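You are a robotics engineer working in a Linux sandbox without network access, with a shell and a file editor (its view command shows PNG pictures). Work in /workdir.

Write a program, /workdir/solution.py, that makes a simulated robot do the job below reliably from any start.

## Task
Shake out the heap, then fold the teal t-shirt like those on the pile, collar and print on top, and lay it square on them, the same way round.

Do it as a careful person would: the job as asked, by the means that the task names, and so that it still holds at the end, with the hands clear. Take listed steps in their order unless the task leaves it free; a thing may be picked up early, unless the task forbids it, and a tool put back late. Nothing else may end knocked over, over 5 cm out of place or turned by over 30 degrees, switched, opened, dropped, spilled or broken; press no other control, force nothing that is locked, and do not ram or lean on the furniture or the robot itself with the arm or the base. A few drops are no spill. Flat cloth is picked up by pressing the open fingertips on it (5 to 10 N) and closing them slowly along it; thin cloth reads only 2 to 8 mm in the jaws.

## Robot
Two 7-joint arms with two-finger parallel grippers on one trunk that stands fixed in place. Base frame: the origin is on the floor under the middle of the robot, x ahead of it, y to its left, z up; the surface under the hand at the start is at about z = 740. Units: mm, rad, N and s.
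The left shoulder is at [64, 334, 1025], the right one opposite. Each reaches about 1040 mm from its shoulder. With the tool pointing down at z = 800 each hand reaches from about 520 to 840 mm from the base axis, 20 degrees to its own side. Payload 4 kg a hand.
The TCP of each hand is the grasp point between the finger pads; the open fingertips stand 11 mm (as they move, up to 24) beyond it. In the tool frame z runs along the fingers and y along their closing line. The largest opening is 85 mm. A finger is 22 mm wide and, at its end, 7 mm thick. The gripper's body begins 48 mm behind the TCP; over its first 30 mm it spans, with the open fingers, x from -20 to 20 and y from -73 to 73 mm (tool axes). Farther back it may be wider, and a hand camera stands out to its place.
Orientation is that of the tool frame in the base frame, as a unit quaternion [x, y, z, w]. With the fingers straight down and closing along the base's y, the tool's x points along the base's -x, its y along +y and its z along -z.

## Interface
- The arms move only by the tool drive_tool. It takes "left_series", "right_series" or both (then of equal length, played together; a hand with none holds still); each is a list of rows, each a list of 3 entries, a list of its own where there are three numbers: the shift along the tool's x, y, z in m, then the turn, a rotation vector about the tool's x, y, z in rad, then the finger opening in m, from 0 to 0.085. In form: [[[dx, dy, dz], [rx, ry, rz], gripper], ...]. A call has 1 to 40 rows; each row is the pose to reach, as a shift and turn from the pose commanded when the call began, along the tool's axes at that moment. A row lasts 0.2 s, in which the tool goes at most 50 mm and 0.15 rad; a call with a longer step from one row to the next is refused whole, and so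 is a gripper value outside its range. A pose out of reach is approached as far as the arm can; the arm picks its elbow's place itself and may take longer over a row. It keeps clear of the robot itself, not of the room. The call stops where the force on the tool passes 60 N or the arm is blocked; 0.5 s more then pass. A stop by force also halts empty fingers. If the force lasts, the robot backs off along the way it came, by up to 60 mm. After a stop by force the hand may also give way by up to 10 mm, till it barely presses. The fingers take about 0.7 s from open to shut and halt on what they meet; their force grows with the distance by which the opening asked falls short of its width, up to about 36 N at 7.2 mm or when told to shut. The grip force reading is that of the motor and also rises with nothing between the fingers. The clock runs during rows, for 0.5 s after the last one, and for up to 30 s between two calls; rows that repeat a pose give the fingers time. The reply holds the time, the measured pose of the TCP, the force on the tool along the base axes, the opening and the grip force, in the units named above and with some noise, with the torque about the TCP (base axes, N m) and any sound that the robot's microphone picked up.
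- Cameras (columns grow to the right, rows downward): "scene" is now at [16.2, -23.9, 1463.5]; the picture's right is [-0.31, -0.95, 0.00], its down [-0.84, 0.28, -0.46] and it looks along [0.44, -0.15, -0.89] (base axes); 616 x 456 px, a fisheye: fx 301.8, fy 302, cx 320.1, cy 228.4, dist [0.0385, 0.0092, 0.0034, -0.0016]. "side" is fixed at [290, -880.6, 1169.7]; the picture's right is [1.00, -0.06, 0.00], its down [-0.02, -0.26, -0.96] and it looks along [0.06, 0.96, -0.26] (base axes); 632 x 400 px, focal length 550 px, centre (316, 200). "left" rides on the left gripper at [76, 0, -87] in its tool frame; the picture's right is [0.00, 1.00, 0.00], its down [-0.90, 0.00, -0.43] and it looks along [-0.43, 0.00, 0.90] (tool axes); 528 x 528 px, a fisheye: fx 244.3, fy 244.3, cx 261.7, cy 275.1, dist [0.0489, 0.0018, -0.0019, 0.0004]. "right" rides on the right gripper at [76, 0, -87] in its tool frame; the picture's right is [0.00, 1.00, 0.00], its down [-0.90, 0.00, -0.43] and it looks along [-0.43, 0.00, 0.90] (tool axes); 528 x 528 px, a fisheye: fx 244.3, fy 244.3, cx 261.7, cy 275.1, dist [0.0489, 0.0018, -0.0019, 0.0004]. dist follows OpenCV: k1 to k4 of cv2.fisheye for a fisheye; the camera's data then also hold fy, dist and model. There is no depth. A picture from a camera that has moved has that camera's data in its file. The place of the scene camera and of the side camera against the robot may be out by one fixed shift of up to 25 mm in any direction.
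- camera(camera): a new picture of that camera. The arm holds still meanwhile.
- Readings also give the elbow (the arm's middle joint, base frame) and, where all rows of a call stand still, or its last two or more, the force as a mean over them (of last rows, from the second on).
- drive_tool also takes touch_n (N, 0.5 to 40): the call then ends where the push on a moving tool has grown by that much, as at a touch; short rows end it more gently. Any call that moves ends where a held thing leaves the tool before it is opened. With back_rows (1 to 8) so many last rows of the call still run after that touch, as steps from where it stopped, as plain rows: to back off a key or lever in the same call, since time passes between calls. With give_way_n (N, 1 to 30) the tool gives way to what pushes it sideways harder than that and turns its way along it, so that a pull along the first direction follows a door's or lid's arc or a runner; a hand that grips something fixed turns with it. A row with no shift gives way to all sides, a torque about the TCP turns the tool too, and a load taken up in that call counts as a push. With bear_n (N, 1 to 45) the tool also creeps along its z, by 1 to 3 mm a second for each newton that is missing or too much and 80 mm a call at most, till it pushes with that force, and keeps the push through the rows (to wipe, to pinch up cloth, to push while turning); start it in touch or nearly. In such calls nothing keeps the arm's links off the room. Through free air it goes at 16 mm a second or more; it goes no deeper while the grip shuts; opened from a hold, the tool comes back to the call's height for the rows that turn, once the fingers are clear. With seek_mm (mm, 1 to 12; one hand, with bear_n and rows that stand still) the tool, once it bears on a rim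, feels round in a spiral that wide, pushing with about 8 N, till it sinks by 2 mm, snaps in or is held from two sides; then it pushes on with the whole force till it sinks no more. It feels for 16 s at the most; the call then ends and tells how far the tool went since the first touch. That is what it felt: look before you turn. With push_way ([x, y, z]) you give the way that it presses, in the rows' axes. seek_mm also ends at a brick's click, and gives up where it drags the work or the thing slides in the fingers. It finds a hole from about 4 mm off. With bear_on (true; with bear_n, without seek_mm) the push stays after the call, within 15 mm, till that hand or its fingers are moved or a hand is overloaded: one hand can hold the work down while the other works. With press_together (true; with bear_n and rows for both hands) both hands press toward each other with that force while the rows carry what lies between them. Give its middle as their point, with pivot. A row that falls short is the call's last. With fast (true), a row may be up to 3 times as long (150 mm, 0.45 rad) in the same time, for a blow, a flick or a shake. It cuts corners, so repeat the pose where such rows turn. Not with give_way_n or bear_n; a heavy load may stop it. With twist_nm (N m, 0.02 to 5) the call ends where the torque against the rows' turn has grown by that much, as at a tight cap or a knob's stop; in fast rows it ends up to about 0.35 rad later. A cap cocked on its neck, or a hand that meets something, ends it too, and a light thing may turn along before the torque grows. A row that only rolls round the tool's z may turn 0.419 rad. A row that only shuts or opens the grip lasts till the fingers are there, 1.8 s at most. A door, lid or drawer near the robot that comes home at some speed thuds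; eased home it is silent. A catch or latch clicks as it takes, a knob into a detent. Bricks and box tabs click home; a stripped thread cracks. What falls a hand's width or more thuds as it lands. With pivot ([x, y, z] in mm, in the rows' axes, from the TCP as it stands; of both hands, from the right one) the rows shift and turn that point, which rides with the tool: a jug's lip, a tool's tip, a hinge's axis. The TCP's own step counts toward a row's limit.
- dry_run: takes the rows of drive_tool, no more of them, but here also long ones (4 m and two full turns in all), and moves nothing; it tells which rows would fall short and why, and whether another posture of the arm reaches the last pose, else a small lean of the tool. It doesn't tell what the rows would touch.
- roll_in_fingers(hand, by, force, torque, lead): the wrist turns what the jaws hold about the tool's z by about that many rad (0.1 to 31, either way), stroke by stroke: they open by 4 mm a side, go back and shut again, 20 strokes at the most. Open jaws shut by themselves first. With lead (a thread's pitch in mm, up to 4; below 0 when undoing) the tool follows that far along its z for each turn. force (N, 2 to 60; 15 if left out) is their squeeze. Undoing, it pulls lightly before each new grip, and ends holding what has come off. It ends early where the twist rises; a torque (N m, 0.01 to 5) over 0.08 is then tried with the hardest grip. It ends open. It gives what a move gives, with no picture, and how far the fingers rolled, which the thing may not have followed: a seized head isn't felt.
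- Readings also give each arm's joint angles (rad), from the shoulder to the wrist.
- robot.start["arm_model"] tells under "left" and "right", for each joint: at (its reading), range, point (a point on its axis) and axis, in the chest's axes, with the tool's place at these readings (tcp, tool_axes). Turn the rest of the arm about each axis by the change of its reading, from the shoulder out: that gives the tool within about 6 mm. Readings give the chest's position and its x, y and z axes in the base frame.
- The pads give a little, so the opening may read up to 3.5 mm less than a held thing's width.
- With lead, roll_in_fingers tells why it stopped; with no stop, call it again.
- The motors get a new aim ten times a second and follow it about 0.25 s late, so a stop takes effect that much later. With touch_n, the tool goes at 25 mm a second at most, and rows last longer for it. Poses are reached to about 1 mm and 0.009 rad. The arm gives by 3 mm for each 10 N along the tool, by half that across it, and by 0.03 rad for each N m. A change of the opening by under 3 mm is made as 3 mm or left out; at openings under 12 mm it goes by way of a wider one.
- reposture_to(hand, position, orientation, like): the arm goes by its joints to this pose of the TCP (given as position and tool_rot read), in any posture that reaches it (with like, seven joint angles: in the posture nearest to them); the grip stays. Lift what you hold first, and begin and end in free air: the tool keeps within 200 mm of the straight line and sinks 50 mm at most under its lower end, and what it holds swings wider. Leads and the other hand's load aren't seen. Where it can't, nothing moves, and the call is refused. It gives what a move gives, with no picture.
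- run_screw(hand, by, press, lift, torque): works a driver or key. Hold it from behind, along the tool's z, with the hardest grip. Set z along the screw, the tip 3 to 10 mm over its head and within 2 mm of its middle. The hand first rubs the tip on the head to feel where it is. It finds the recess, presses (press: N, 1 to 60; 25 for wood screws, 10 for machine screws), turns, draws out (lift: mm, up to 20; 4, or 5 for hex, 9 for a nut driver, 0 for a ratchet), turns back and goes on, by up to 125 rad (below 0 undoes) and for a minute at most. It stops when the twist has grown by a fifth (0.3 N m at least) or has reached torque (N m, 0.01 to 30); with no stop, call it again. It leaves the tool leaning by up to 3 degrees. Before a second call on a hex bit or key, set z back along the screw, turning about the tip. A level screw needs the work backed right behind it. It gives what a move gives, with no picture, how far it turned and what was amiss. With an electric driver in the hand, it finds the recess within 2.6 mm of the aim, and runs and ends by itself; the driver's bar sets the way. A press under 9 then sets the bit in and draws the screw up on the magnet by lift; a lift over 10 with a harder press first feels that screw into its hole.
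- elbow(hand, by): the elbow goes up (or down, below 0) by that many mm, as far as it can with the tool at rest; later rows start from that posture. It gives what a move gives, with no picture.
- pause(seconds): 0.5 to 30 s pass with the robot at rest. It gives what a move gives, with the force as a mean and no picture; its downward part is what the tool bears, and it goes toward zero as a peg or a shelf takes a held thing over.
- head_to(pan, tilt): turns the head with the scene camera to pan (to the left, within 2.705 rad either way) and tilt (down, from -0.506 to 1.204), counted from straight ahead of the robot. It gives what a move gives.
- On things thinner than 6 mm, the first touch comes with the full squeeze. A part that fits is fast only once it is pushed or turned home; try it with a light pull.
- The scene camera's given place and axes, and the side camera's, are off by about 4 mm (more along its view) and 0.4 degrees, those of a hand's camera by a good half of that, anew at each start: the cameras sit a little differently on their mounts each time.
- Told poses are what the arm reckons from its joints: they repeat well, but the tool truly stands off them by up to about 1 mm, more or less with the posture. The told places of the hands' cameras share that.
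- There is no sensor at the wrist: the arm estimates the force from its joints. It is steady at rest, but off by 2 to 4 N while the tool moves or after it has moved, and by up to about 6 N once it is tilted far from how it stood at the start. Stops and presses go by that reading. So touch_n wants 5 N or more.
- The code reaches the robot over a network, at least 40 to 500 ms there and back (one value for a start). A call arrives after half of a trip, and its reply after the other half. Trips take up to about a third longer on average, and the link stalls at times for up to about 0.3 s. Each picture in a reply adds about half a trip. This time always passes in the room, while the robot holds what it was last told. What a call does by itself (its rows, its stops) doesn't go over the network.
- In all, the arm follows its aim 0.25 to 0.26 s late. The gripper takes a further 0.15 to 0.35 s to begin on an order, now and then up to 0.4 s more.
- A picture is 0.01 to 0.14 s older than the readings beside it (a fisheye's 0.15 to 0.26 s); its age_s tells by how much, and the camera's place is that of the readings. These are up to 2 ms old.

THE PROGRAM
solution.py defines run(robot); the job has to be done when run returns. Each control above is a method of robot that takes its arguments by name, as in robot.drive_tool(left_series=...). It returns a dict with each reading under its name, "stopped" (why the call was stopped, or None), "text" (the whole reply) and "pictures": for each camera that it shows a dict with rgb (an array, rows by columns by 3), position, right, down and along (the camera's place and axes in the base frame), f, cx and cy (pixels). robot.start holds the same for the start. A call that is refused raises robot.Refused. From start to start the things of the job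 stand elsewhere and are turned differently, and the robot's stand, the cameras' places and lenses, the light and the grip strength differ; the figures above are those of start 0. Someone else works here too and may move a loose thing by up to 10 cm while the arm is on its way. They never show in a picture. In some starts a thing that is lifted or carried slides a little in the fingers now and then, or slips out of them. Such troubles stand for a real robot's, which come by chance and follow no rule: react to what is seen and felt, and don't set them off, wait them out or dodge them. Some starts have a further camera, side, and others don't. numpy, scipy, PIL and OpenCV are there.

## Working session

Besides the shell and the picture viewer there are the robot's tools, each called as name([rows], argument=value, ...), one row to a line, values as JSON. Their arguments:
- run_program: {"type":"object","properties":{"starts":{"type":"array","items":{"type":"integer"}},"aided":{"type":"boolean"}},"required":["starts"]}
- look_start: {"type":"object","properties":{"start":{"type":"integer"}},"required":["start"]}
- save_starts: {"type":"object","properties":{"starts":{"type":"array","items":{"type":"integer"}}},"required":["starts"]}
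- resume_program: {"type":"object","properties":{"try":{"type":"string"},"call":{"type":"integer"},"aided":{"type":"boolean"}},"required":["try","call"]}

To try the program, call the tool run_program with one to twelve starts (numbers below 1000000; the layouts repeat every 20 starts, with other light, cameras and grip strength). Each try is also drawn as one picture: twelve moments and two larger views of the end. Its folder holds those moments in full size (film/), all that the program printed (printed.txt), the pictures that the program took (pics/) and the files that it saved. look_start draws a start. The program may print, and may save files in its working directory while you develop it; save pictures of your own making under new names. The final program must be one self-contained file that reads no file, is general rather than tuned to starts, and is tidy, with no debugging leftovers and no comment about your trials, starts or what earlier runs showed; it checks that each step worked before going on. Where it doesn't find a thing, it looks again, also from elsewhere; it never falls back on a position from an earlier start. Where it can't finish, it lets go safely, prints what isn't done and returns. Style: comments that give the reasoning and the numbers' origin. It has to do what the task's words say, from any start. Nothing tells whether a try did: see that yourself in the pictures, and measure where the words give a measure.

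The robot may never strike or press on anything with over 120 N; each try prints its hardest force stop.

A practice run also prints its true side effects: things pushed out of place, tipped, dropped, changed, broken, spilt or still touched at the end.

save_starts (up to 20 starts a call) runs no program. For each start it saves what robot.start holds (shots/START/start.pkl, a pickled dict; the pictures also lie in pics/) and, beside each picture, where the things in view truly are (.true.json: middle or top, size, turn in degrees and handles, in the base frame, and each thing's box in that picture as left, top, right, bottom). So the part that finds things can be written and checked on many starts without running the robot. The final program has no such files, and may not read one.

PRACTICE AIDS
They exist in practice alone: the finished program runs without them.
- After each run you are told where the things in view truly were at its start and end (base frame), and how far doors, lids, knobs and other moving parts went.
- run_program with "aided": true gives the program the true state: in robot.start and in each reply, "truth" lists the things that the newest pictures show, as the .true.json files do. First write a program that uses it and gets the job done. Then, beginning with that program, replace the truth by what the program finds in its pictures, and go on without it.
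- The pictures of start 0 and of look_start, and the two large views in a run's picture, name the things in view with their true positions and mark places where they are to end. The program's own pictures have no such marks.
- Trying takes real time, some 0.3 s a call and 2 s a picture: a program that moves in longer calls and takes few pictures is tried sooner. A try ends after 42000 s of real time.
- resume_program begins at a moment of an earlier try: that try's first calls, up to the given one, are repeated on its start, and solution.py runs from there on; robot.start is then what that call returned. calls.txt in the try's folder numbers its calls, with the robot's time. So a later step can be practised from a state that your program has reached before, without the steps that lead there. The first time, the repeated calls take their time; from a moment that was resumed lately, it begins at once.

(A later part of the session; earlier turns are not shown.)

View /workdir/view/a.png

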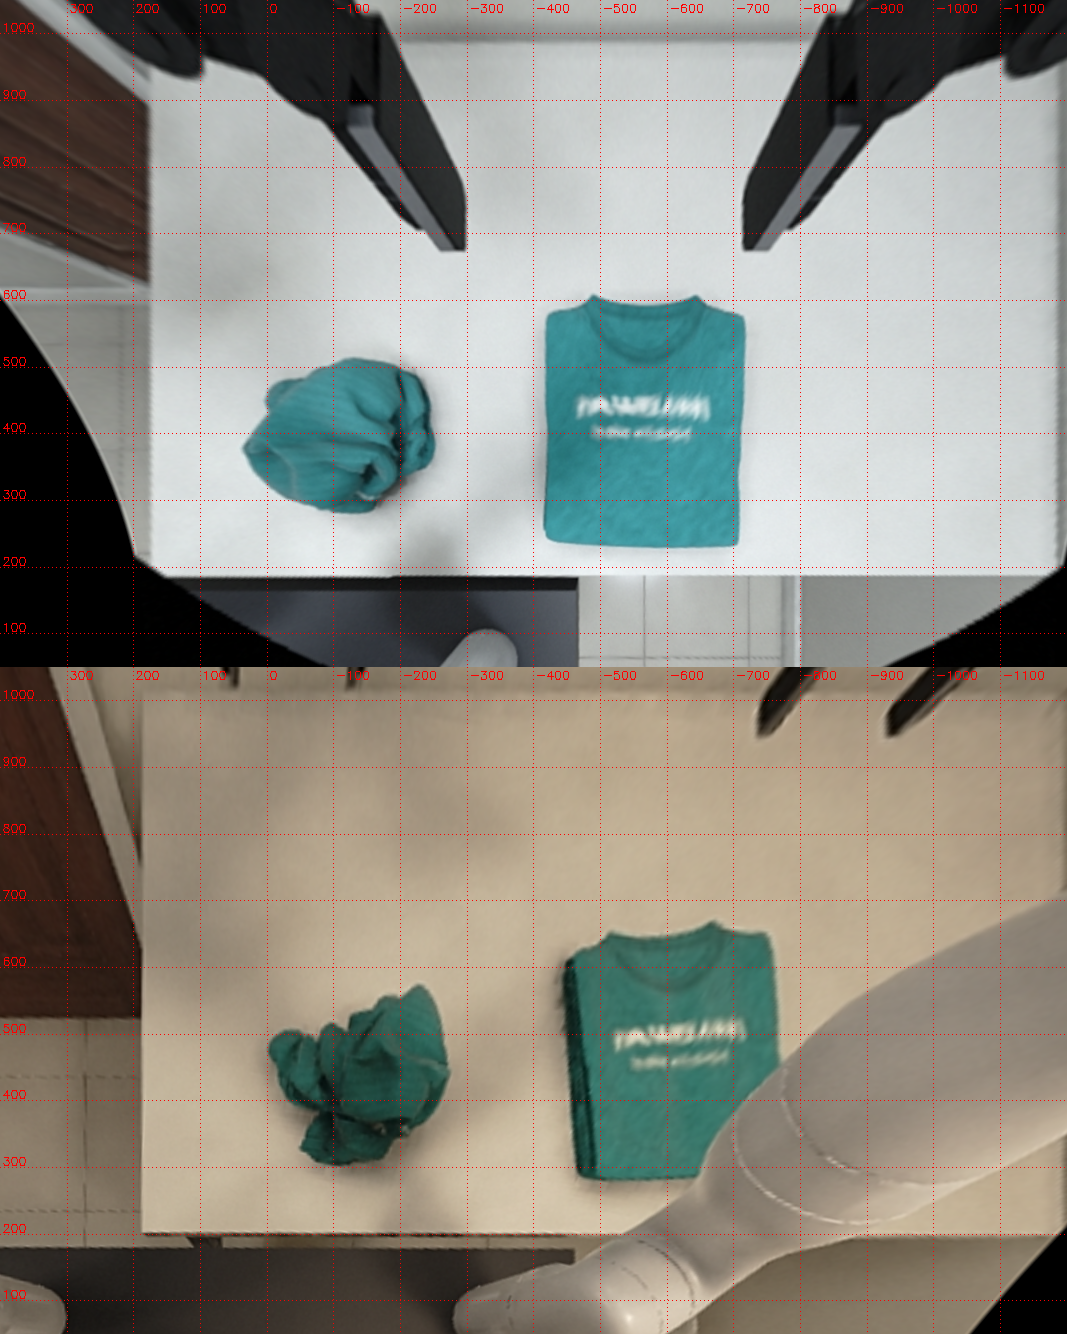

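```bash
cd /workdir/dev; cat > bot.py <<'EOF'
import numpy as np, time, json
from scipy.spatial.transform import Rotation as Rot
def unit(v):
    v=np.asarray(v,float); return v/np.linalg.norm(v)
def frame(z,y):
    z=unit(z); y=np.asarray(y,float); y=unit(y-z*(y@z)); return np.stack([np.cross(y,z),y,z],1)
def down(yaw=0.0):
    return frame([0,0,-1],[-np.sin(yaw),np.cos(yaw),0])
class Bot:
    def __init__(s,robot):
        s.r=robot; s.last=robot.start; s.t0=time.time(); s.n=0
        s.cmd={h:s.meas(h) for h in('left','right')}
        s.grip={h:(85.0 if s.last[h+'_opening']>84 else (0.0 if s.last[h+'_opening']<15 else s.last[h+'_opening'])) for h in('left','right')}
    def meas(s,h):
        return np.array(s.last[h+'_position'],float),Rot.from_quat(s.last[h+'_tool_rot']).as_matrix()
    def log(s,what):
        L=s.last; s.n+=1
        print(f"#{s.n} [{time.time()-s.t0:6.0f}s real, clock {L['clock']:.1f}] {what} stop={L.get('stopped')}",*[f"| {h[0]} {L[h+'_position']} F{L[h+'_ft_force']} o{L[h+'_opening']}" for h in('left','right')],flush=True)
        for t in L.get('truth',[]) or []:
            if t['name']=='teal t-shirt': print('    truth',{k:v for k,v in t.items() if k in('own_corners','neck','lies_open','top_z')})
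    def rows(s,h,poses):
        p0,R0=s.cmd[h]
        return [[(R0.T@(p-p0)/1000).tolist(),Rot.from_matrix(R0.T@R).as_rotvec().tolist(),float(g)/1000] for p,R,g in poses]
    def play(s,paths,what='',**kw):
        n=len(next(iter(paths.values())))
        for i in range(0,n,40):
            a={h+'_series':s.rows(h,P[i:i+40]) for h,P in paths.items()}
            s.last=s.r.drive_tool(**a,**kw)
            for h,P in paths.items():
                p,R,g=P[i:i+40][-1]; s.grip[h]=g
                mp,mR=s.meas(h)
                if s.last.get('stopped') or kw.get('bear_n') or np.linalg.norm(mp-p)>8: s.cmd[h]=(mp,mR)
                else: s.cmd[h]=(p,R)
            s.log(what)
            if s.last.get('stopped'): break
        return s.last
    def path(s,way,step=45,astep=0.14,hold=0):
        """way: {hand:[(p,R,g),...]} equal lengths"""
        out={h:[] for h in way}; cur={h:(*s.cmd[h],s.grip[h]) for h in way}
        for i in range(len(next(iter(way.values())))):
            n=1; tg={}
            for h in way:
                p,R,g=(list(way[h][i])+[None,None])[:3]
                p=cur[h][0] if p is None else np.asarray(p,float); R=cur[h][1] if R is None else R; g=cur[h][2] if g is None else g
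                rv=Rot.from_matrix(cur[h][1].T@R).as_rotvec(); tg[h]=(p,R,g,rv)
                n=max(n,int(np.ceil(np.linalg.norm(p-cur[h][0])/step)),int(np.ceil(np.linalg.norm(rv)/astep)))
            for h in way:
                p,R,g,rv=tg[h]; p0,R0,g0=cur[h]
                for k in range(1,n+1):
                    out[h].append((p0+(p-p0)*k/n,R0@Rot.from_rotvec(rv*k/n).as_matrix(),g))
                cur[h]=(p,R,g)
        for h in way: out[h]+= [out[h][-1]]*hold
        return out
    def go(s,left=None,right=None,step=45,astep=0.14,hold=0,what='go',**kw):
        way={h:(w if isinstance(w,list) else [w]) for h,w in(('left',left),('right',right)) if w is not None}
        return s.play(s.path(way,step,astep,hold),what,**kw)
    def pic(s,c):
        r=s.r.camera(camera=c); s.n+=1
        return r['pictures'][c]
    def head(s,pan,tilt):
        s.last=s.r.head_to(pan=pan,tilt=tilt); s.log('head')
EOF
cat > ../solution.py <<'EOF'
import sys; sys.path.insert(0,'/workdir/dev')
from bot import *
import os
def run(robot):
    print(os.getcwd(), os.cpu_count())
    b=Bot(robot)
    b.go(left=([390,-150,950],down(),85),right=([426,-520,1120],down(),85))
    print(b.last['text']); print({k:type(v) for k,v in b.last.items()}, list(b.last.get('pictures',{})))
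    b.pic('left')
    b.go(left=([390,-150,820],None,85))
    b.go(left=(None,None,0),hold=2)
    b.pic('left')
    b.go(left=[([400,-100,1100],None),([520,-50,1550],frame([0.75,-0.66,0.0],[0.66,0.75,0]))],hold=5)
    b.head(0.0,0.5)
    b.pic('scene'); b.pic('side'); b.pic('left'); b.log('done')
EOF
```

```text
(no output)
```

run_program(starts=[0], aided=true)

```text
start 0: the program ran to its end; ended at 19 s after 10 calls; force stops 0; side effects: fair tee is still touched; picture: runs/002_start0/film.png
truly, at the start (base frame, mm): teal t-shirt middle [393.0, -157.0, 784.0], its own corners (two of the hem, then the upper outer ends) [[487.0, -149.0, 744.0], [383.0, -176.0, 742.0], [474.0, -32.0, 752.0], [462.0, -217.0, 741.0]], the middle of its top edge [284.0, -126.0, 745.0], 12% lying open; folded teal t-shirt middle [406.0, -610.0, 769.0], turned -89.0 degrees; folded teal t-shirt middle [420.0, -606.0, 749.0], turned -90.0 degrees
truly, at the end (base frame, mm): teal t-shirt middle [550.0, -87.0, 1416.0], its own corners (two of the hem, then the upper outer ends) [[620.0, -60.0, 1415.0], [587.0, -100.0, 1479.0], [619.0, -94.0, 1261.0], [475.0, -80.0, 1190.0]], the middle of its top edge [588.0, -137.0, 1223.0], 8% lying open; folded teal t-shirt middle [406.0, -610.0, 769.0], turned -89.0 degrees; folded teal t-shirt middle [420.0, -606.0, 749.0], turned -90.0 degrees
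'>, 'left_tool_rot': <class 'list'>, 'left_ft_force': <class 'list'>, 'left_torque': <class 'list'>, 'left_opening': <class 'float'>, 'left_gripper_force': <class 'float'>, 'left_joint angles': <class 'list'>, 'left_elbow': <class 'list'>, 'right_position': <class 'list'>, 'right_tool_rot': <class 'list'>, 'right_ft_force': <class 'list'>, 'right_torque': <class 'list'>, 'right_opening': <class 'float'>, 'right_gripper_force': <class 'float'>, 'right_joint angles': <class 'list'>, 'right_elbow': <class 'list'>, "left joints allow a turn about the tool's z of": <class 'list'>, "right joints allow a turn about the tool's z of": <class 'list'>, 'chest position': <class 'list'>, 'chest axes': <class 'list'>, 'head pan, tilt': <class 'list'>, 'truth': <class 'list'>, 'pictures': <class 'dict'>} []
#3 [     8s real, clock 4.1] go stop=None | l [390.4, -149.7, 820.3] F[-0.8, -0.1, 1.1] o85.2 | r [426.2, -519.2, 1119.9] F[0.8, 1.9, 0.2] o85.2
    truth {'top_z': 867.0, 'own_corners': [[487.0, -149.0, 744.0], [382.0, -177.0, 742.0], [473.0, -32.0, 751.0], [462.0, -217.0, 741.0]], 'lies_open': 0.12, 'neck': [284.0, -126.0, 745.0]}
#4 [    81s real, clock 8.7] go stop=None | l [390.6, -149.8, 820.6] F[0.2, -0.1, 1.6] o9.6 | r [426.2, -519.2, 1119.9] F[0.9, 1.8, 0.3] o85.2
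    truth {'top_z': 866.0, 'own_corners': [[488.0, -149.0, 743.0], [383.0, -177.0, 742.0], [471.0, -30.0, 751.0], [463.0, -217.0, 741.0]], 'lies_open': 0.12, 'neck': [281.0, -124.0, 745.0]}
#6 [   219s real, clock 16.1] go stop=None | l [519.9, -49.9, 1550.0] F[-0.6, -4.4, -0.2] o9.2 | r [426.9, -518.6, 1119.6] F[-0.2, 1.2, 0.8] o85.2
    truth {'top_z': 1610.0, 'own_corners': [[619.0, -59.0, 1416.0], [587.0, -100.0, 1479.0], [620.0, -94.0, 1261.0], [475.0, -81.0, 1190.0]], 'lies_open': 0.08, 'neck': [589.0, -137.0, 1223.0]}
#7 [   247s real, clock 17.7] head stop=None | l [519.9, -49.8, 1550.1] F[-0.6, -4.5, -0.3] o9.2 | r [426.8, -518.6, 1119.7] F[-0.3, 1.0, 0.9] o85.2
    truth {'top_z': 1610.0, 'own_corners': [[620.0, -60.0, 1415.0], [587.0, -100.0, 1479.0], [619.0, -94.0, 1261.0], [475.0, -81.0, 1190.0]], 'lies_open': 0.08, 'neck': [588.0, -137.0, 1223.0]}
#11 [   265s real, clock 17.7] done stop=None | l [519.9, -49.8, 1550.1] F[-0.6, -4.5, -0.3] o9.2 | r [426.8, -518.6, 1119.7] F[-0.3, 1.0, 0.9] o85.2
    truth {'top_z': 1610.0, 'own_corners': [[620.0, -60.0, 1415.0], [587.0, -100.0, 1479.0], [619.0, -94.0, 1261.0], [475.0, -81.0, 1190.0]], 'lies_open': 0.08, 'neck': [588.0, -137.0, 1223.0]}
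```

```bash
cd /workdir; ls -R runs/002_start0 | head -50; head -c 3500 runs/002_start0/printed.txt; cat runs/002_start0/calls.txt | cut -c1-200
```

```text
runs/002_start0:
calls.txt
film
film.png
pics
printed.txt
solution.py

runs/002_start0/film:
00_0s.png
01_0s.png
02_9s.png
03_9s.png
04_9s.png
05_16s.png
06_16s.png
07_18s.png
08_18s.png
09_18s.png
10_19s.png
11_19s.png

runs/002_start0/pics:
000_left.json
000_left.png
000_right.json
000_right.png
000_scene.json
000_scene.png
000_side.json
000_side.png
002_left.json
002_left.png
006_left.json
006_left.png
010_scene.json
010_scene.png
011_side.json
011_side.png
012_left.json
012_left.png
/workdir/runs/002_start0 2
#1 [     2s real, clock 2.4] go stop=None | l [389.9, -150.5, 949.8] F[0.0, 0.9, 0.0] o85.2 | r [426.3, -519.2, 1119.8] F[1.0, 1.5, 0.2] o85.2
    truth {'top_z': 884.0, 'own_corners': [[487.0, -149.0, 744.0], [383.0, -176.0, 742.0], [474.0, -32.0, 752.0], [462.0, -217.0, 741.0]], 'lies_open': 0.12, 'neck': [284.0, -126.0, 745.0]}
clock: 2.4
left_position: [389.9, -150.5, 949.8]
left_tool_rot: [0.002, 1.0, 0.001, -0.001]
left_ft_force: [0.0, 0.9, 0.0]
left_torque: [-0.06, -0.09, 0.13]
left_opening: 85.2
left_gripper_force: 0.1
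left_joint angles: [0.927, 0.73, -0.084, 1.1, 0.058, 1.316, 2.142]
left_elbow: [232.9, 109.0, 1339.1]
right_position: [426.3, -519.2, 1119.8]
right_tool_rot: [0.0, 1.0, -0.001, 0.0]
right_ft_force: [1.0, 1.5, 0.2]
right_torque: [-0.1, 0.21, -0.02]
right_opening: 85.2
right_gripper_force: 0.1
right_joint angles: [0.269, 0.335, 1.093, 1.377, -0.295, 1.604, -2.351]
right_elbow: [201.1, -300.1, 1419.9]
left joints allow a turn about the tool's z of: [1.222, -5.76]
right joints allow a turn about the tool's z of: [1.047, -5.76]
chest position: [0.0, 0.1, 1024.7]
chest axes: [[1.0, 0.0, 0.0], [0.0, 1.0, 0.0], [0.0, 0.0, 1.0]]
head pan, tilt: [-0.321, 1.087]
{'stopped': <class 'NoneType'>, 'text': <class 'str'>, 'clock': <class 'float'>, 'left_position': <class 'list'>, 'left_tool_rot': <class 'list'>, 'left_ft_force': <class 'list'>, 'left_torque': <class 'list'>, 'left_opening': <class 'float'>, 'left_gripper_force': <class 'float'>, 'left_joint angles': <class 'list'>, 'left_elbow': <class 'list'>, 'right_position': <class 'list'>, 'right_tool_rot': <class 'list'>, 'right_ft_force': <class 'list'>, 'right_torque': <class 'list'>, 'right_opening': <class 'float'>, 'right_gripper_force': <class 'float'>, 'right_joint angles': <class 'list'>, 'right_elbow': <class 'list'>, "left joints allow a turn about the tool's z of": <class 'list'>, "right joints allow a turn about the tool's z of": <class 'list'>, 'chest position': <class 'list'>, 'chest axes': <class 'list'>, 'head pan, tilt': <class 'list'>, 'truth': <class 'list'>, 'pictures': <class 'dict'>} []
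#3 [     8s real, clock 4.1] go stop=None | l [390.4, -149.7, 820.3] F[-0.8, -0.1, 1.1] o85.2 | r [426.2, -519.2, 1119.9] F[0.8, 1.9, 0.2] o85.2
    truth {'top_z': 867.0, 'own_corners': [[487.0, -149.0, 744.0], [382.0, -177.0, 742.0], [473.0, -32.0, 751.0], [462.0, -217.0, 741.0]], 'lies_open': 0.12, 'neck': [284.0, -126.0, 745.0]}
#4 [    81s real, clock 8.7] go stop=None | l [390.6, -149.8, 820.6] F[0.2, -0.1, 1.6] o9.6 | r [426.2, -519.2, 1119.9] F[0.9, 1.8, 0.3] o85.2
    truth {'top_z': 866.0, 'own_corners': [[488.0, -149.0, 743.0], [383.0, -177.0, 742.0], [471.0, -30.0, 751.0], [463.0, -217.0, 741.0]], 'lies_open': 0.12, 'neck': [281.0, -124.0, 745.0]}
#6 [   219s real, clock 16.1] go stop=None | l [519.9, -49.9, 1550.0] F[-0.6, -4.4, -0.2] o9.2 | r [426.9, -518.6, 1119.6] F[-0.2, 1.2, 0.8] o85.2
    truth {'top_z': 1610.0, 'own_corners': [[619.0, -59.0, 1416.0], [587.0, -100.0, 1479.0], [620.0, -94.0, 1261.0], [475.0, -81.0, 1190.0]], 'lies_open': 0.08, 'neck': [589.0, -137.0, 1223.0]}
#7 [   247s real, clock 17.7] head stop=None | l [519.9, -49.8, 1550.1] F[-0.6, -4.5, -0.3] o9.2 | r [426.8, -518.6, 1119.7] F[-0.3, 1.0, 0.9] o85.2
    truth {'top_z': 1610.0, 'own_corners': [[620.0, -60.0, 1415.0], [587.0, -100.0, 1479.0], [619.0, -94.0, 1261.0], [475.0, -81.0, 1190.0]], 'lies_open': 0.08, 'neck': [588.0, -137.0, 1223.0]}
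#11 [   265s r1 2.4 s drive_tool
2 2.7 s camera
3 4.1 s drive_tool
4 8.7 s drive_tool
5 8.9 s camera
6 16.1 s drive_tool
7 17.7 s head_to
8 17.9 s camera
9 18.3 s camera
10 18.7 s camera
```

View /workdir/runs/002_start0/film.png

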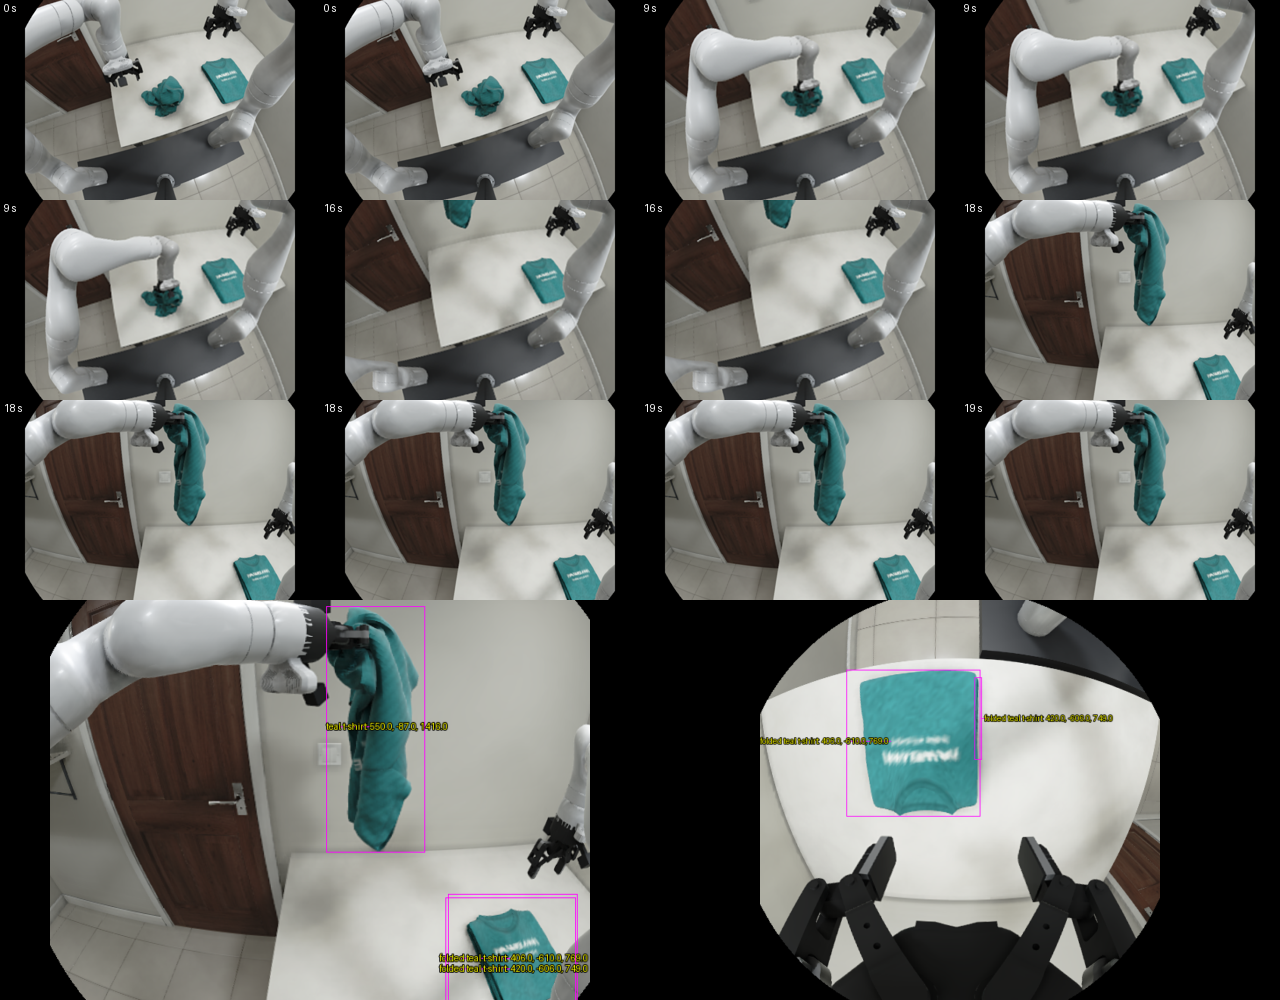

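View /workdir/view/a.png

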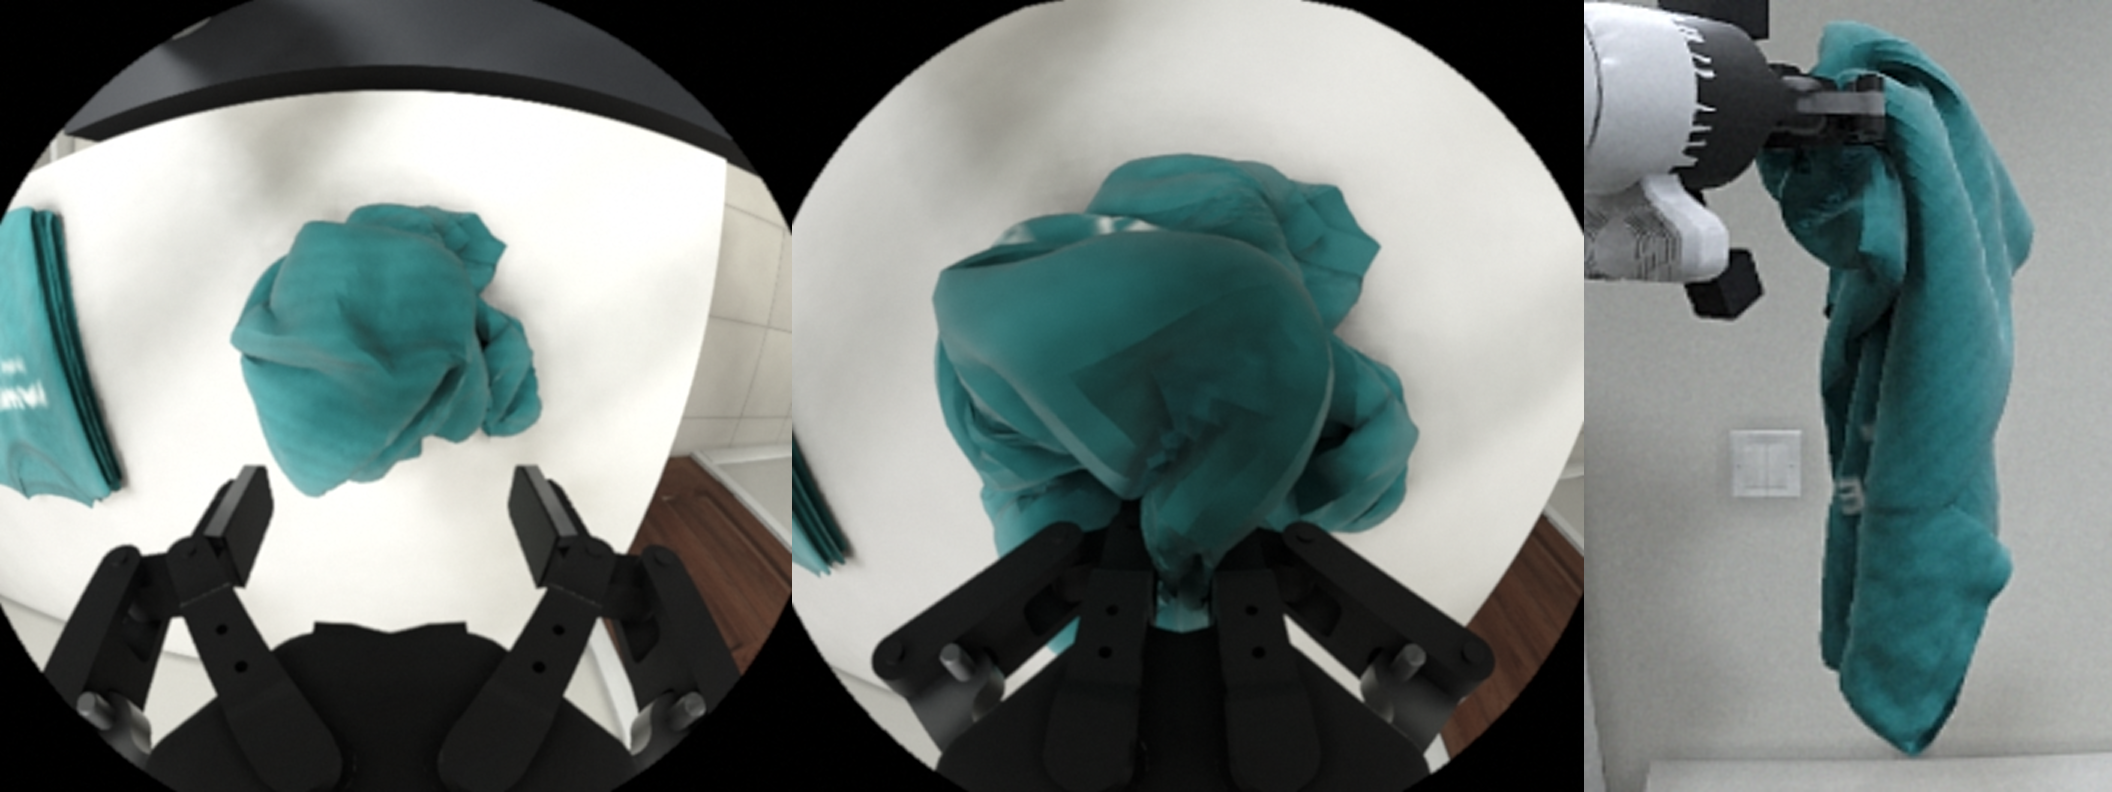

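```bash
cd /workdir/dev; cat > kin.py <<'EOF'
import numpy as np, pickle
from scipy.spatial.transform import Rotation as Rot
from bot import frame,down,unit
def rod(a,t):
    K=np.array([[0,-a[2],a[1]],[a[2],0,-a[0]],[-a[1],a[0],0]])
    return np.eye(3)+np.sin(t)*K+(1-np.cos(t))*K@K
class Arm:
    def __init__(s,start,h):
        m=start['arm_model'][h]; c=np.array(start['chest position'])
        s.q0=np.array(m['at']); s.rng=np.array(m['range']); s.pt=np.array(m['point'])+c
        s.ax=np.array([unit(a) for a in m['axis']]); s.tcp=np.array(m['tcp'])+c
        u,_,v=np.linalg.svd(np.array(m['tool_axes']).T); s.R=u@v
    def fk(s,q):
        R=np.eye(3); t=np.zeros(3); P=[];A=[]
        for i in range(7):
            P.append(R@s.pt[i]+t); A.append(R@s.ax[i])
            Ri=rod(s.ax[i],q[i]-s.q0[i]); t=t+R@(s.pt[i]-Ri@s.pt[i]); R=R@Ri
        return R@s.tcp+t,R@s.R,np.array(P),np.array(A)
    def ik(s,p,R,q,it=60,margin=0.05):
        q=np.array(q,float); mid=s.rng.mean(1); half=(s.rng[:,1]-s.rng[:,0])/2
        for k in range(it):
            t,Rt,P,A=s.fk(q)
            e=np.r_[(p-t)/300,Rot.from_matrix(R@Rt.T).as_rotvec()]
            if np.linalg.norm(e)<1e-4 and k>3: break
            J=np.vstack([np.cross(A,t-P).T/300,A.T])
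            Ji=J.T@np.linalg.inv(J@J.T+1e-3*np.eye(6))
            u=(q-mid)/half; g=-0.3*np.sign(u)*np.clip(abs(u)-0.7,0,1)
            dq=Ji@e+(np.eye(7)-Ji@J)@g*(k<it*0.7)
            dq*=min(1,0.3/max(abs(dq).max(),1e-9))
            q=np.clip(q+dq,s.rng[:,0]+margin,s.rng[:,1]-margin)
        t,Rt,P,A=s.fk(q)
        return q,np.linalg.norm(p-t),np.linalg.norm(Rot.from_matrix(R@Rt.T).as_rotvec())
def tool(az,el,roll=0.0):
    """z at azimuth az (deg), el deg below horizontal; roll=0: closing line horizontal, camera on the under/robot side"""
    a,e=np.radians([az,el])
    R=frame([np.cos(a)*np.cos(e),np.sin(a)*np.cos(e),-np.sin(e)],[-np.sin(a),np.cos(a),0])
    return R@rod([0,0,1],np.radians(roll))
if __name__=='__main__':
    np.set_printoptions(precision=2,suppress=True,linewidth=150)
    for s in range(20):
        d=pickle.load(open(f'../shots/{s}/start.pkl','rb'))
        print(s,np.array(d['left_joint angles']),np.array(d['right_joint angles']))
    d=pickle.load(open('../shots/0/start.pkl','rb'))
    L=Arm(d,'left'); print(L.fk([0.927, 0.73, -0.084, 1.1, 0.058, 1.316, 2.142])[:2])
    for h in('left','right'):
        A=Arm(d,h); t,R,P,X=A.fk(np.zeros(7)); print(h,t,R,P,X,sep='\n')
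EOF
python3 kin.py
```

```text
0 [ 0.71  0.34 -0.09  1.52  0.03  1.29  2.35] [ 0.67  0.2   1.09  1.49 -0.18  1.56 -2.72]
1 [ 0.56  0.74 -0.16  0.7   0.11  1.71  2.48] [ 0.19  0.24  0.88  1.4  -0.18  1.58 -2.48]
2 [ 0.88  0.31  0.15  1.29 -0.04  1.55  2.41] [ 0.74  0.27  1.14  1.48 -0.25  1.55 -2.75]
3 [ 0.21  0.65 -0.58  1.09  0.34  1.49  2.42] [ 0.49  0.39  1.11  1.54 -0.35  1.42 -2.51]
4 [ 0.48  0.72 -0.32  0.69  0.21  1.74  2.45] [ 0.68  0.6   1.43  1.58 -0.6   1.48 -2.37]
5 [ 0.46  0.38 -0.45  1.51  0.17  1.29  2.21] [ 0.36  0.37  0.99  1.42 -0.3   1.52 -2.53]
6 [ 0.53  0.39 -0.38  1.48  0.15  1.3   2.21] [ 0.86  0.37  1.43  1.59 -0.37  1.5  -2.56]
7 [ 0.56  0.74 -0.16  0.7   0.11  1.71  2.48] [-0.01  0.52  0.8   1.26 -0.36  1.5  -2.39]
8 [ 0.44  0.65 -0.23  0.7   0.14  1.8   2.55] [-0.81  0.5  -1.41  1.44  0.49  1.61  2.58]
9 [ 0.83  0.34  0.06  1.23 -0.02  1.58  2.36] [ 0.34  0.4   0.96  1.55 -0.33  1.37 -2.49]
10 [ 0.3   0.38 -0.38  1.28  0.14  1.51  2.47] [ 0.2   0.42  0.82  1.48 -0.3   1.38 -2.51]
11 [ 0.79  0.35 -0.01  1.41  0.    1.37  2.34] [ 0.46  0.29  1.09  1.55 -0.26  1.46 -2.5 ]
12 [ 0.53  0.46 -0.46  1.48  0.21  1.25  2.13] [ 0.47  0.27  1.07  1.43 -0.23  1.58 -2.56]
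13 [ 0.84  0.34  0.07  1.2  -0.02  1.6   2.37] [-0.14  0.46  0.57  1.4  -0.25  1.35 -2.42]
14 [ 0.66  0.79  0.06  0.55 -0.04  1.8   2.51] [ 0.56  0.31  1.11  1.4  -0.28  1.6  -2.63]
15 [ 0.7   0.35 -0.12  1.46  0.04  1.33  2.31] [ 0.58  0.4   1.23  1.64 -0.38  1.38 -2.44]
16 [ 0.43  0.63 -0.22  0.74  0.13  1.77  2.56] [ 0.51  0.45  1.2   1.37 -0.42  1.59 -2.5 ]
17 [ 0.37  0.43 -0.33  1.38  0.14  1.36  2.44] [ 0.52  0.42  0.97  1.53 -0.35  1.37 -2.66]
18 [ 0.61  0.84 -0.25  0.45  0.19  1.86  2.42] [-0.24  0.54  0.54  1.28 -0.27  1.39 -2.38]
19 [ 0.43  0.68 -0.31  0.78  0.19  1.71  2.49] [ 0.39  0.27  0.98  1.39 -0.23  1.59 -2.57]
(array([ 389.67, -150.4 ,  949.54]), array([[-1.,  0., -0.],
       [ 0.,  1.,  0.],
       [ 0.,  0., -1.]]))
left
[  59.96  328.76 2069.35]
[[-1. -0. -0.]
 [ 0. -1.  0.]
 [-0.  0.  1.]]
[[  60.    330.1   896.3 ]
 [  59.98  335.49 1024.7 ]
 [  60.06  341.88 1235.06]
 [  60.01  335.44 1445.49]
 [  60.07  329.15 1653.91]
 [  60.02  328.93 1759.85]
 [  60.01  328.78 1927.35]]
[[ 0.  0. -1.]
 [-0.  1.  0.]
 [ 0.  0.  1.]
 [ 0.  1. -0.]
 [-0.  0.  1.]
 [ 0.  1. -0.]
 [-0.  0.  1.]]
right
[  59.82 -328.64 2069.31]
[[-1. -0. -0.]
 [ 0. -1.  0.]
 [-0.  0.  1.]]
[[  60.   -329.9   896.3 ]
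 [  59.98 -335.24 1024.7 ]
 [  59.99 -341.68 1235.13]
 [  59.98 -335.29 1445.5 ]
 [  60.01 -328.9  1653.92]
 [  59.98 -328.73 1759.81]
 [  59.89 -328.57 1927.31]]
[[ 0.  0.  1.]
 [-0.  1.  0.]
 [ 0. -0. -1.]
 [ 0.  1.  0.]
 [-0. -0. -1.]
 [ 0.  1. -0.]
 [ 0. -0. -1.]]
```

```bash
cd /workdir/dev; cat > ../solution.py <<'EOF'
import sys; sys.path.insert(0,'/workdir/dev')
from bot import *
from kin import *
def run(robot):
    b=Bot(robot)
    def J(): print('      joints',b.last['left_joint angles'],b.last['right_joint angles'])
    A={h:Arm(robot.start,h) for h in('left','right')}
    def rep(h,p,R,q):
        q,e,_=A[h].ik(np.array(p,float),R,q)
        b.last=robot.reposture_to(hand=h,position=list(map(float,p)),orientation=Rot.from_matrix(R).as_quat().tolist(),like=q.tolist())
        b.cmd[h]=(np.array(p,float),R); b.log('rep'); J()
    rep('left',[450,250,1100],tool(0,90,180),[0,0.3,0,1.3,0,1.5,0])
    rep('right',[450,-450,1100],tool(0,90,180),[0,0.3,0,1.3,0,1.5,0])
    b.pic('left'); b.pic('right')
    for pan,tilt in((0,0.0),(1.2,0.3),(-1.2,0.3),(0,0.95)):
        b.head(pan,tilt); b.pic('scene')
    # fingertip reach at several openings
    for g in (85,60,40,25,12,0):
        b.go(left=([620,80,775],tool(0,90,180),g),hold=2)
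        b.go(left=([620,80,740],None,g),touch_n=6,what='touch %d'%g)
        b.last=robot.pause(seconds=0.5); b.log('pause')
    # pinch timing
    b.go(left=([620,80,790],None,40),hold=2)
    b.go(left=(None,None,0),what='close one row')
    b.go(left=(None,None,40),what='open one row')
    b.play({'left':[(b.cmd['left'][0]+[0,0,0.3*i],b.cmd['left'][1],40-8*i) for i in range(1,6)]},'close 5 rows')
    b.go(left=([620,80,768],None,40),hold=2)
    b.play({'left':[(b.cmd['left'][0],b.cmd['left'][1],40)]*3+[(b.cmd['left'][0],b.cmd['left'][1],40-8*i) for i in range(1,6)]},'bear close',bear_n=7)
    b.go(left=([620,80,900],None,40))
    # speed
    b.go(left=([520,0,1750],tool(-36,-15,180),0),step=140,astep=0.42,fast=True,what='fast up'); J()
    b.go(left=([520,0,900],tool(-36,90,180),0),step=140,astep=0.42,fast=True,what='fast down'); J()
    b.go(left=([520,0,1750],tool(-36,-15,180),0),step=70,astep=0.2,fast=True,what='mid up'); J()
    b.head(0,0.3); b.pic('scene')
    b.go(left=([520,0,900],tool(-36,90,180),0),step=49,astep=0.149,what='slow down'); J()
    b.go(left=([400,240,1450],tool(0,10,180),0),right=([400,-240,1450],tool(0,10,180),0),what='both'); J()
    b.go(left=([800,240,1450],),right=([800,-240,1450],),step=140,fast=True,what='fwd'); J()
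    b.go(left=([400,240,1450],),right=([400,-240,1450],),step=140,fast=True,what='back'); J()
    for p,el in(([900,100,790],50),([950,-100,790],35),([600,-470,830],30),([640,-500,830],20)):
        az=np.degrees(np.arctan2(p[1]-330,p[0]-60))
        r=robot.dry_run(left_series=b.rows('left',[(np.array(p),tool(az,el,180),0)])); print(p,r['text'][:600])
EOF
```

```text
(no output)
```

run_program(starts=[1])

```text
start 1: the program ran to its end; ended at 100 s after 50 calls; force stops 0; side effects: none; picture: runs/003_start1/film.png
truly, at the start (base frame, mm): teal t-shirt middle [393.0, -157.0, 784.0], its own corners (two of the hem, then the upper outer ends) [[487.0, -149.0, 744.0], [383.0, -176.0, 742.0], [474.0, -32.0, 752.0], [462.0, -217.0, 741.0]], the middle of its top edge [284.0, -126.0, 745.0], 12% lying open; folded teal t-shirt middle [416.0, -560.0, 769.0], turned -91.0 degrees; folded teal t-shirt middle [430.0, -559.0, 749.0], turned -92.0 degrees
truly, at the end (base frame, mm): teal t-shirt middle [393.0, -157.0, 784.0], its own corners (two of the hem, then the upper outer ends) [[487.0, -149.0, 744.0], [383.0, -176.0, 742.0], [474.0, -32.0, 752.0], [462.0, -217.0, 741.0]], the middle of its top edge [284.0, -126.0, 745.0], 12% lying open
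truly, parts that move: second light switch rocker turns from -7 (shut) to 7 (open) degrees: 7 at the start, 7 to 7 on the way, 7 at the end; light switch rocker turns from -7 (shut) to 7 (open) degrees: 7 at the start, 7 to 7 on the way, 7 at the end
-450.0, 1100.2] F[0.9, -0.6, -1.5] o85.1
#37 [    59s real, clock 69.6] go stop=None | l [618.1, 78.8, 893.4] F[-1.8, 0.7, -1.9] o40.1 | r [450.3, -450.1, 1100.0] F[1.4, -0.7, -1.2] o85.1
#38 [    62s real, clock 72.2] fast up stop=None | l [523.6, -4.2, 1743.8] F[-2.6, -3.2, 1.5] o0.0 | r [450.3, -450.1, 1100.1] F[1.4, -0.8, -1.6] o85.1
      joints [0.52, 0.129, -0.141, 0.644, 0.058, 0.548, -0.024] [-0.232, 0.227, 0.091, 1.424, -0.021, 1.492, 0.319]
#39 [    64s real, clock 74.7] fast down stop=None | l [524.8, 0.4, 898.9] F[-0.9, -2.2, -2.1] o0.0 | r [450.2, -450.2, 1100.2] F[0.5, 0.8, -1.2] o85.1
      joints [0.567, 0.742, -0.099, 1.251, 0.084, 1.152, -0.044] [-0.232, 0.227, 0.091, 1.424, -0.021, 1.492, 0.319]
#40 [    67s real, clock 78.2] mid up stop=None | l [520.7, -0.4, 1750.1] F[-3.7, -2.1, 0.4] o0.0 | r [450.2, -450.1, 1100.2] F[0.6, 0.3, -1.1] o85.1
      joints [0.489, 0.126, -0.168, 0.641, 0.03, 0.543, 0.003] [-0.232, 0.227, 0.091, 1.424, -0.019, 1.492, 0.319]
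#41 [    69s real, clock 79.8] head stop=None | l [520.7, -0.6, 1749.6] F[-2.6, -3.7, 1.8] o0.0 | r [450.2, -450.0, 1100.1] F[0.6, 0.4, -1.1] o85.1
#43 [    74s real, clock 84.5] slow down stop=None | l [525.1, -0.3, 900.9] F[-0.4, -2.1, -0.9] o0.0 | r [450.1, -450.1, 1100.1] F[0.4, 1.4, -1.0] o85.1
      joints [0.557, 0.737, -0.113, 1.253, 0.087, 1.148, -0.044] [-0.232, 0.227, 0.091, 1.424, -0.019, 1.492, 0.319]
#44 [    77s real, clock 88.2] both stop=None | l [403.0, 240.5, 1449.6] F[-2.1, -3.5, 2.0] o0.0 | r [400.8, -239.5, 1450.6] F[1.8, -2.8, -1.5] o0.0
      joints [0.436, -0.529, -0.202, 1.716, 0.824, 0.834, -0.86] [-0.281, -0.634, -0.318, 1.693, -0.086, 0.661, -0.112]
#45 [    83s real, clock 93.7] fwd stop=None | l [802.8, 239.6, 1451.8] F[-3.6, -4.1, 1.2] o0.0 | r [800.9, -240.8, 1449.9] F[1.0, -1.8, 0.2] o0.0
      joints [0.22, 0.347, 0.038, 0.956, 0.391, 0.471, -0.394] [-0.267, 0.475, -0.963, 0.93, 1.229, 0.71, -0.782]
#46 [    88s real, clock 99.0] back stop=None | l [403.4, 239.6, 1449.9] F[-1.5, -1.7, 1.3] o0.0 | r [403.4, -240.1, 1449.4] F[0.4, -3.8, 0.7] o0.0
      joints [0.468, -0.524, -0.197, 1.714, 0.852, 0.852, -0.883] [-0.278, -0.63, -0.319, 1.7, -0.07, 0.649, -0.126]
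[900, 100, 790] every row is in reach
[950, -100, 790] left hand would fall short: row 1 (row 1: joint 4 at its end (1 is at the shoulder); short by 9.0 mm and 0.0 rad; no clear posture reaches the last pose from here)
[600, -470, 830] every row is in reach
[640, -500, 830] every row is in reach
```

```bash
cd /workdir; head -42 runs/003_start1/printed.txt | sed 's/| r .*//' | cut -c1-220; ls runs/003_start1/pics | grep png; cd dev; python3 -c "
from geo import *
import glob
fs=sorted(glob.glob('../runs/003_start1/pics/*.png'))[4:]
ims=[cv2.resize(load_pic(f)['rgb'],(500,400),interpolation=cv2.INTER_AREA) for f in fs]
ims+=[ims[0]*0]*(8-len(ims))
save('../view/a.png',np.vstack([np.hstack(ims[:4]),np.hstack(ims[4:8])]))
"
```

```text
#1 [     6s real, clock 8.6] rep stop=None | l [450.2, 250.3, 1100.4] F[-1.1, -0.7, -1.6] o85.1 
      joints [0.175, 0.202, -0.033, 1.456, 0.009, 1.482, -0.204] [0.194, 0.243, 0.876, 1.401, -0.185, 1.585, -2.477]
#2 [    14s real, clock 17.5] rep stop=None | l [450.3, 250.2, 1100.3] F[0.2, -1.2, -0.7] o85.1 
      joints [0.175, 0.202, -0.033, 1.456, 0.009, 1.482, -0.204] [-0.232, 0.227, 0.091, 1.424, -0.019, 1.494, 0.319]
#5 [    17s real, clock 20.2] head stop=None | l [450.3, 250.2, 1100.3] F[0.2, -1.1, -0.8] o85.1 
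#7 [    20s real, clock 22.6] head stop=None | l [450.3, 250.2, 1100.3] F[0.0, -1.1, -1.0] o85.1 
#9 [    23s real, clock 25.8] head stop=None | l [450.3, 250.2, 1100.3] F[0.1, -1.3, -0.9] o85.1 
#11 [    25s real, clock 28.1] head stop=None | l [450.3, 250.2, 1100.3] F[0.2, -1.4, -1.1] o85.1 
#13 [    28s real, clock 31.3] go stop=None | l [620.0, 80.4, 775.0] F[-2.1, -0.5, -1.0] o85.1 
#14 [    29s real, clock 33.4] touch 85 stop=stopped in row 1 (left hand): the force on the tool changed by as much as was asked; the commanded pose now lies on the row's line, as far along as the tool got | l [620.1, 80
#15 [    30s real, clock 34.7] pause stop=None | l [620.1, 80.0, 750.6] F[-0.8, 0.3, -2.6] o85.1 
#16 [    31s real, clock 36.1] go stop=None | l [619.7, 80.2, 774.9] F[-0.1, -1.0, -2.1] o60.4 
#17 [    33s real, clock 37.8] touch 60 stop=stopped in row 1 (left hand): the force on the tool changed by as much as was asked; the commanded pose now lies on the row's line, as far along as the tool got | l [619.8, 79
#18 [    34s real, clock 39.0] pause stop=None | l [619.9, 79.8, 758.4] F[-1.1, -0.1, 0.5] o60.4 
#19 [    35s real, clock 40.3] go stop=None | l [620.1, 80.4, 775.1] F[-1.6, -1.2, -2.1] o40.5 
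#20 [    36s real, clock 42.0] touch 40 stop=stopped in row 1 (left hand): the force on the tool changed by as much as was asked; the commanded pose now lies on the row's line, as far along as the tool got | l [620.2, 80
#21 [    37s real, clock 43.2] pause stop=None | l [620.3, 79.8, 761.7] F[-1.5, -0.5, -1.2] o40.5 
#22 [    38s real, clock 44.6] go stop=None | l [620.4, 80.5, 774.9] F[-0.5, -0.2, -1.9] o25.3 
#23 [    39s real, clock 46.2] touch 25 stop=stopped in row 1 (left hand): the force on the tool changed by as much as was asked; the commanded pose now lies on the row's line, as far along as the tool got | l [619.9, 80
#24 [    40s real, clock 47.4] pause stop=None | l [620.0, 80.0, 763.4] F[-1.3, 0.2, -0.9] o25.3 
#25 [    41s real, clock 48.7] go stop=None | l [619.9, 79.9, 774.8] F[-0.3, 0.1, -0.9] o12.3 
#26 [    42s real, clock 50.3] touch 12 stop=stopped in row 1 (left hand): the force on the tool changed by as much as was asked; the commanded pose now lies on the row's line, as far along as the tool got | l [619.6, 80
#27 [    44s real, clock 51.6] pause stop=None | l [619.9, 80.1, 763.8] F[-0.7, -1.6, -1.4] o12.3 
#28 [    45s real, clock 53.0] go stop=None | l [620.3, 79.6, 775.1] F[-0.3, -0.9, -2.6] o0.0 
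#29 [    46s real, clock 54.6] touch 0 stop=stopped in row 1 (left hand): the force on the tool changed by as much as was asked; the commanded pose now lies on the row's line, as far along as the tool got | l [620.5, 79.
#30 [    47s real, clock 55.9] pause stop=None | l [620.6, 79.3, 763.5] F[-0.4, -1.1, -1.2] o0.0 
#31 [    49s real, clock 57.3] go stop=None | l [620.1, 80.6, 789.9] F[-0.7, -1.2, -0.8] o40.1 
#32 [    50s real, clock 58.8] close one row stop=None | l [620.1, 80.6, 789.8] F[-0.5, -1.0, -0.6] o0.0 
#33 [    51s real, clock 60.3] open one row stop=None | l [620.1, 80.6, 789.9] F[-0.4, -1.1, -0.5] o40.1 
#34 [    53s real, clock 63.2] close 5 rows stop=None | l [620.0, 80.3, 790.9] F[-0.5, -0.4, -1.2] o0.0 
#35 [    55s real, clock 64.5] go stop=None | l [619.7, 81.1, 767.5] F[-1.0, -1.6, -1.5] o40.1 
#36 [    58s real, clock 68.0] bear close stop=None | l [621.8, 81.3, 763.2] F[-2.1, 1.6, 7.2] o0.0 
#37 [    59s real, clock 69.6] go stop=None | l [618.1, 78.8, 893.4] F[-1.8, 0.7, -1.9] o40.1 
#38 [    62s real, clock 72.2] fast up stop=None | l [523.6, -4.2, 1743.8] F[-2.6, -3.2, 1.5] o0.0 
      joints [0.52, 0.129, -0.141, 0.644, 0.058, 0.548, -0.024] [-0.232, 0.227, 0.091, 1.424, -0.021, 1.492, 0.319]
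#39 [    64s real, clock 74.7] fast down stop=None | l [524.8, 0.4, 898.9] F[-0.9, -2.2, -2.1] o0.0 
      joints [0.567, 0.742, -0.099, 1.251, 0.084, 1.152, -0.044] [-0.232, 0.227, 0.091, 1.424, -0.021, 1.492, 0.319]
#40 [    67s real, clock 78.2] mid up stop=None | l [520.7, -0.4, 1750.1] F[-3.7, -2.1, 0.4] o0.0 
      joints [0.489, 0.126, -0.168, 0.641, 0.03, 0.543, 0.003] [-0.232, 0.227, 0.091, 1.424, -0.019, 1.492, 0.319]
#41 [    69s real, clock 79.8] head stop=None | l [520.7, -0.6, 1749.6] F[-2.6, -3.7, 1.8] o0.0 
#43 [    74s real, clock 84.5] slow down stop=None | l [525.1, -0.3, 900.9] F[-0.4, -2.1, -0.9] o0.0 
      joints [0.557, 0.737, -0.113, 1.253, 0.087, 1.148, -0.044] [-0.232, 0.227, 0.091, 1.424, -0.019, 1.492, 0.319]
000_left.png
000_right.png
000_scene.png
000_side.png
005_left.png
006_right.png
008_scene.png
010_scene.png
012_scene.png
014_scene.png
053_scene.png
```

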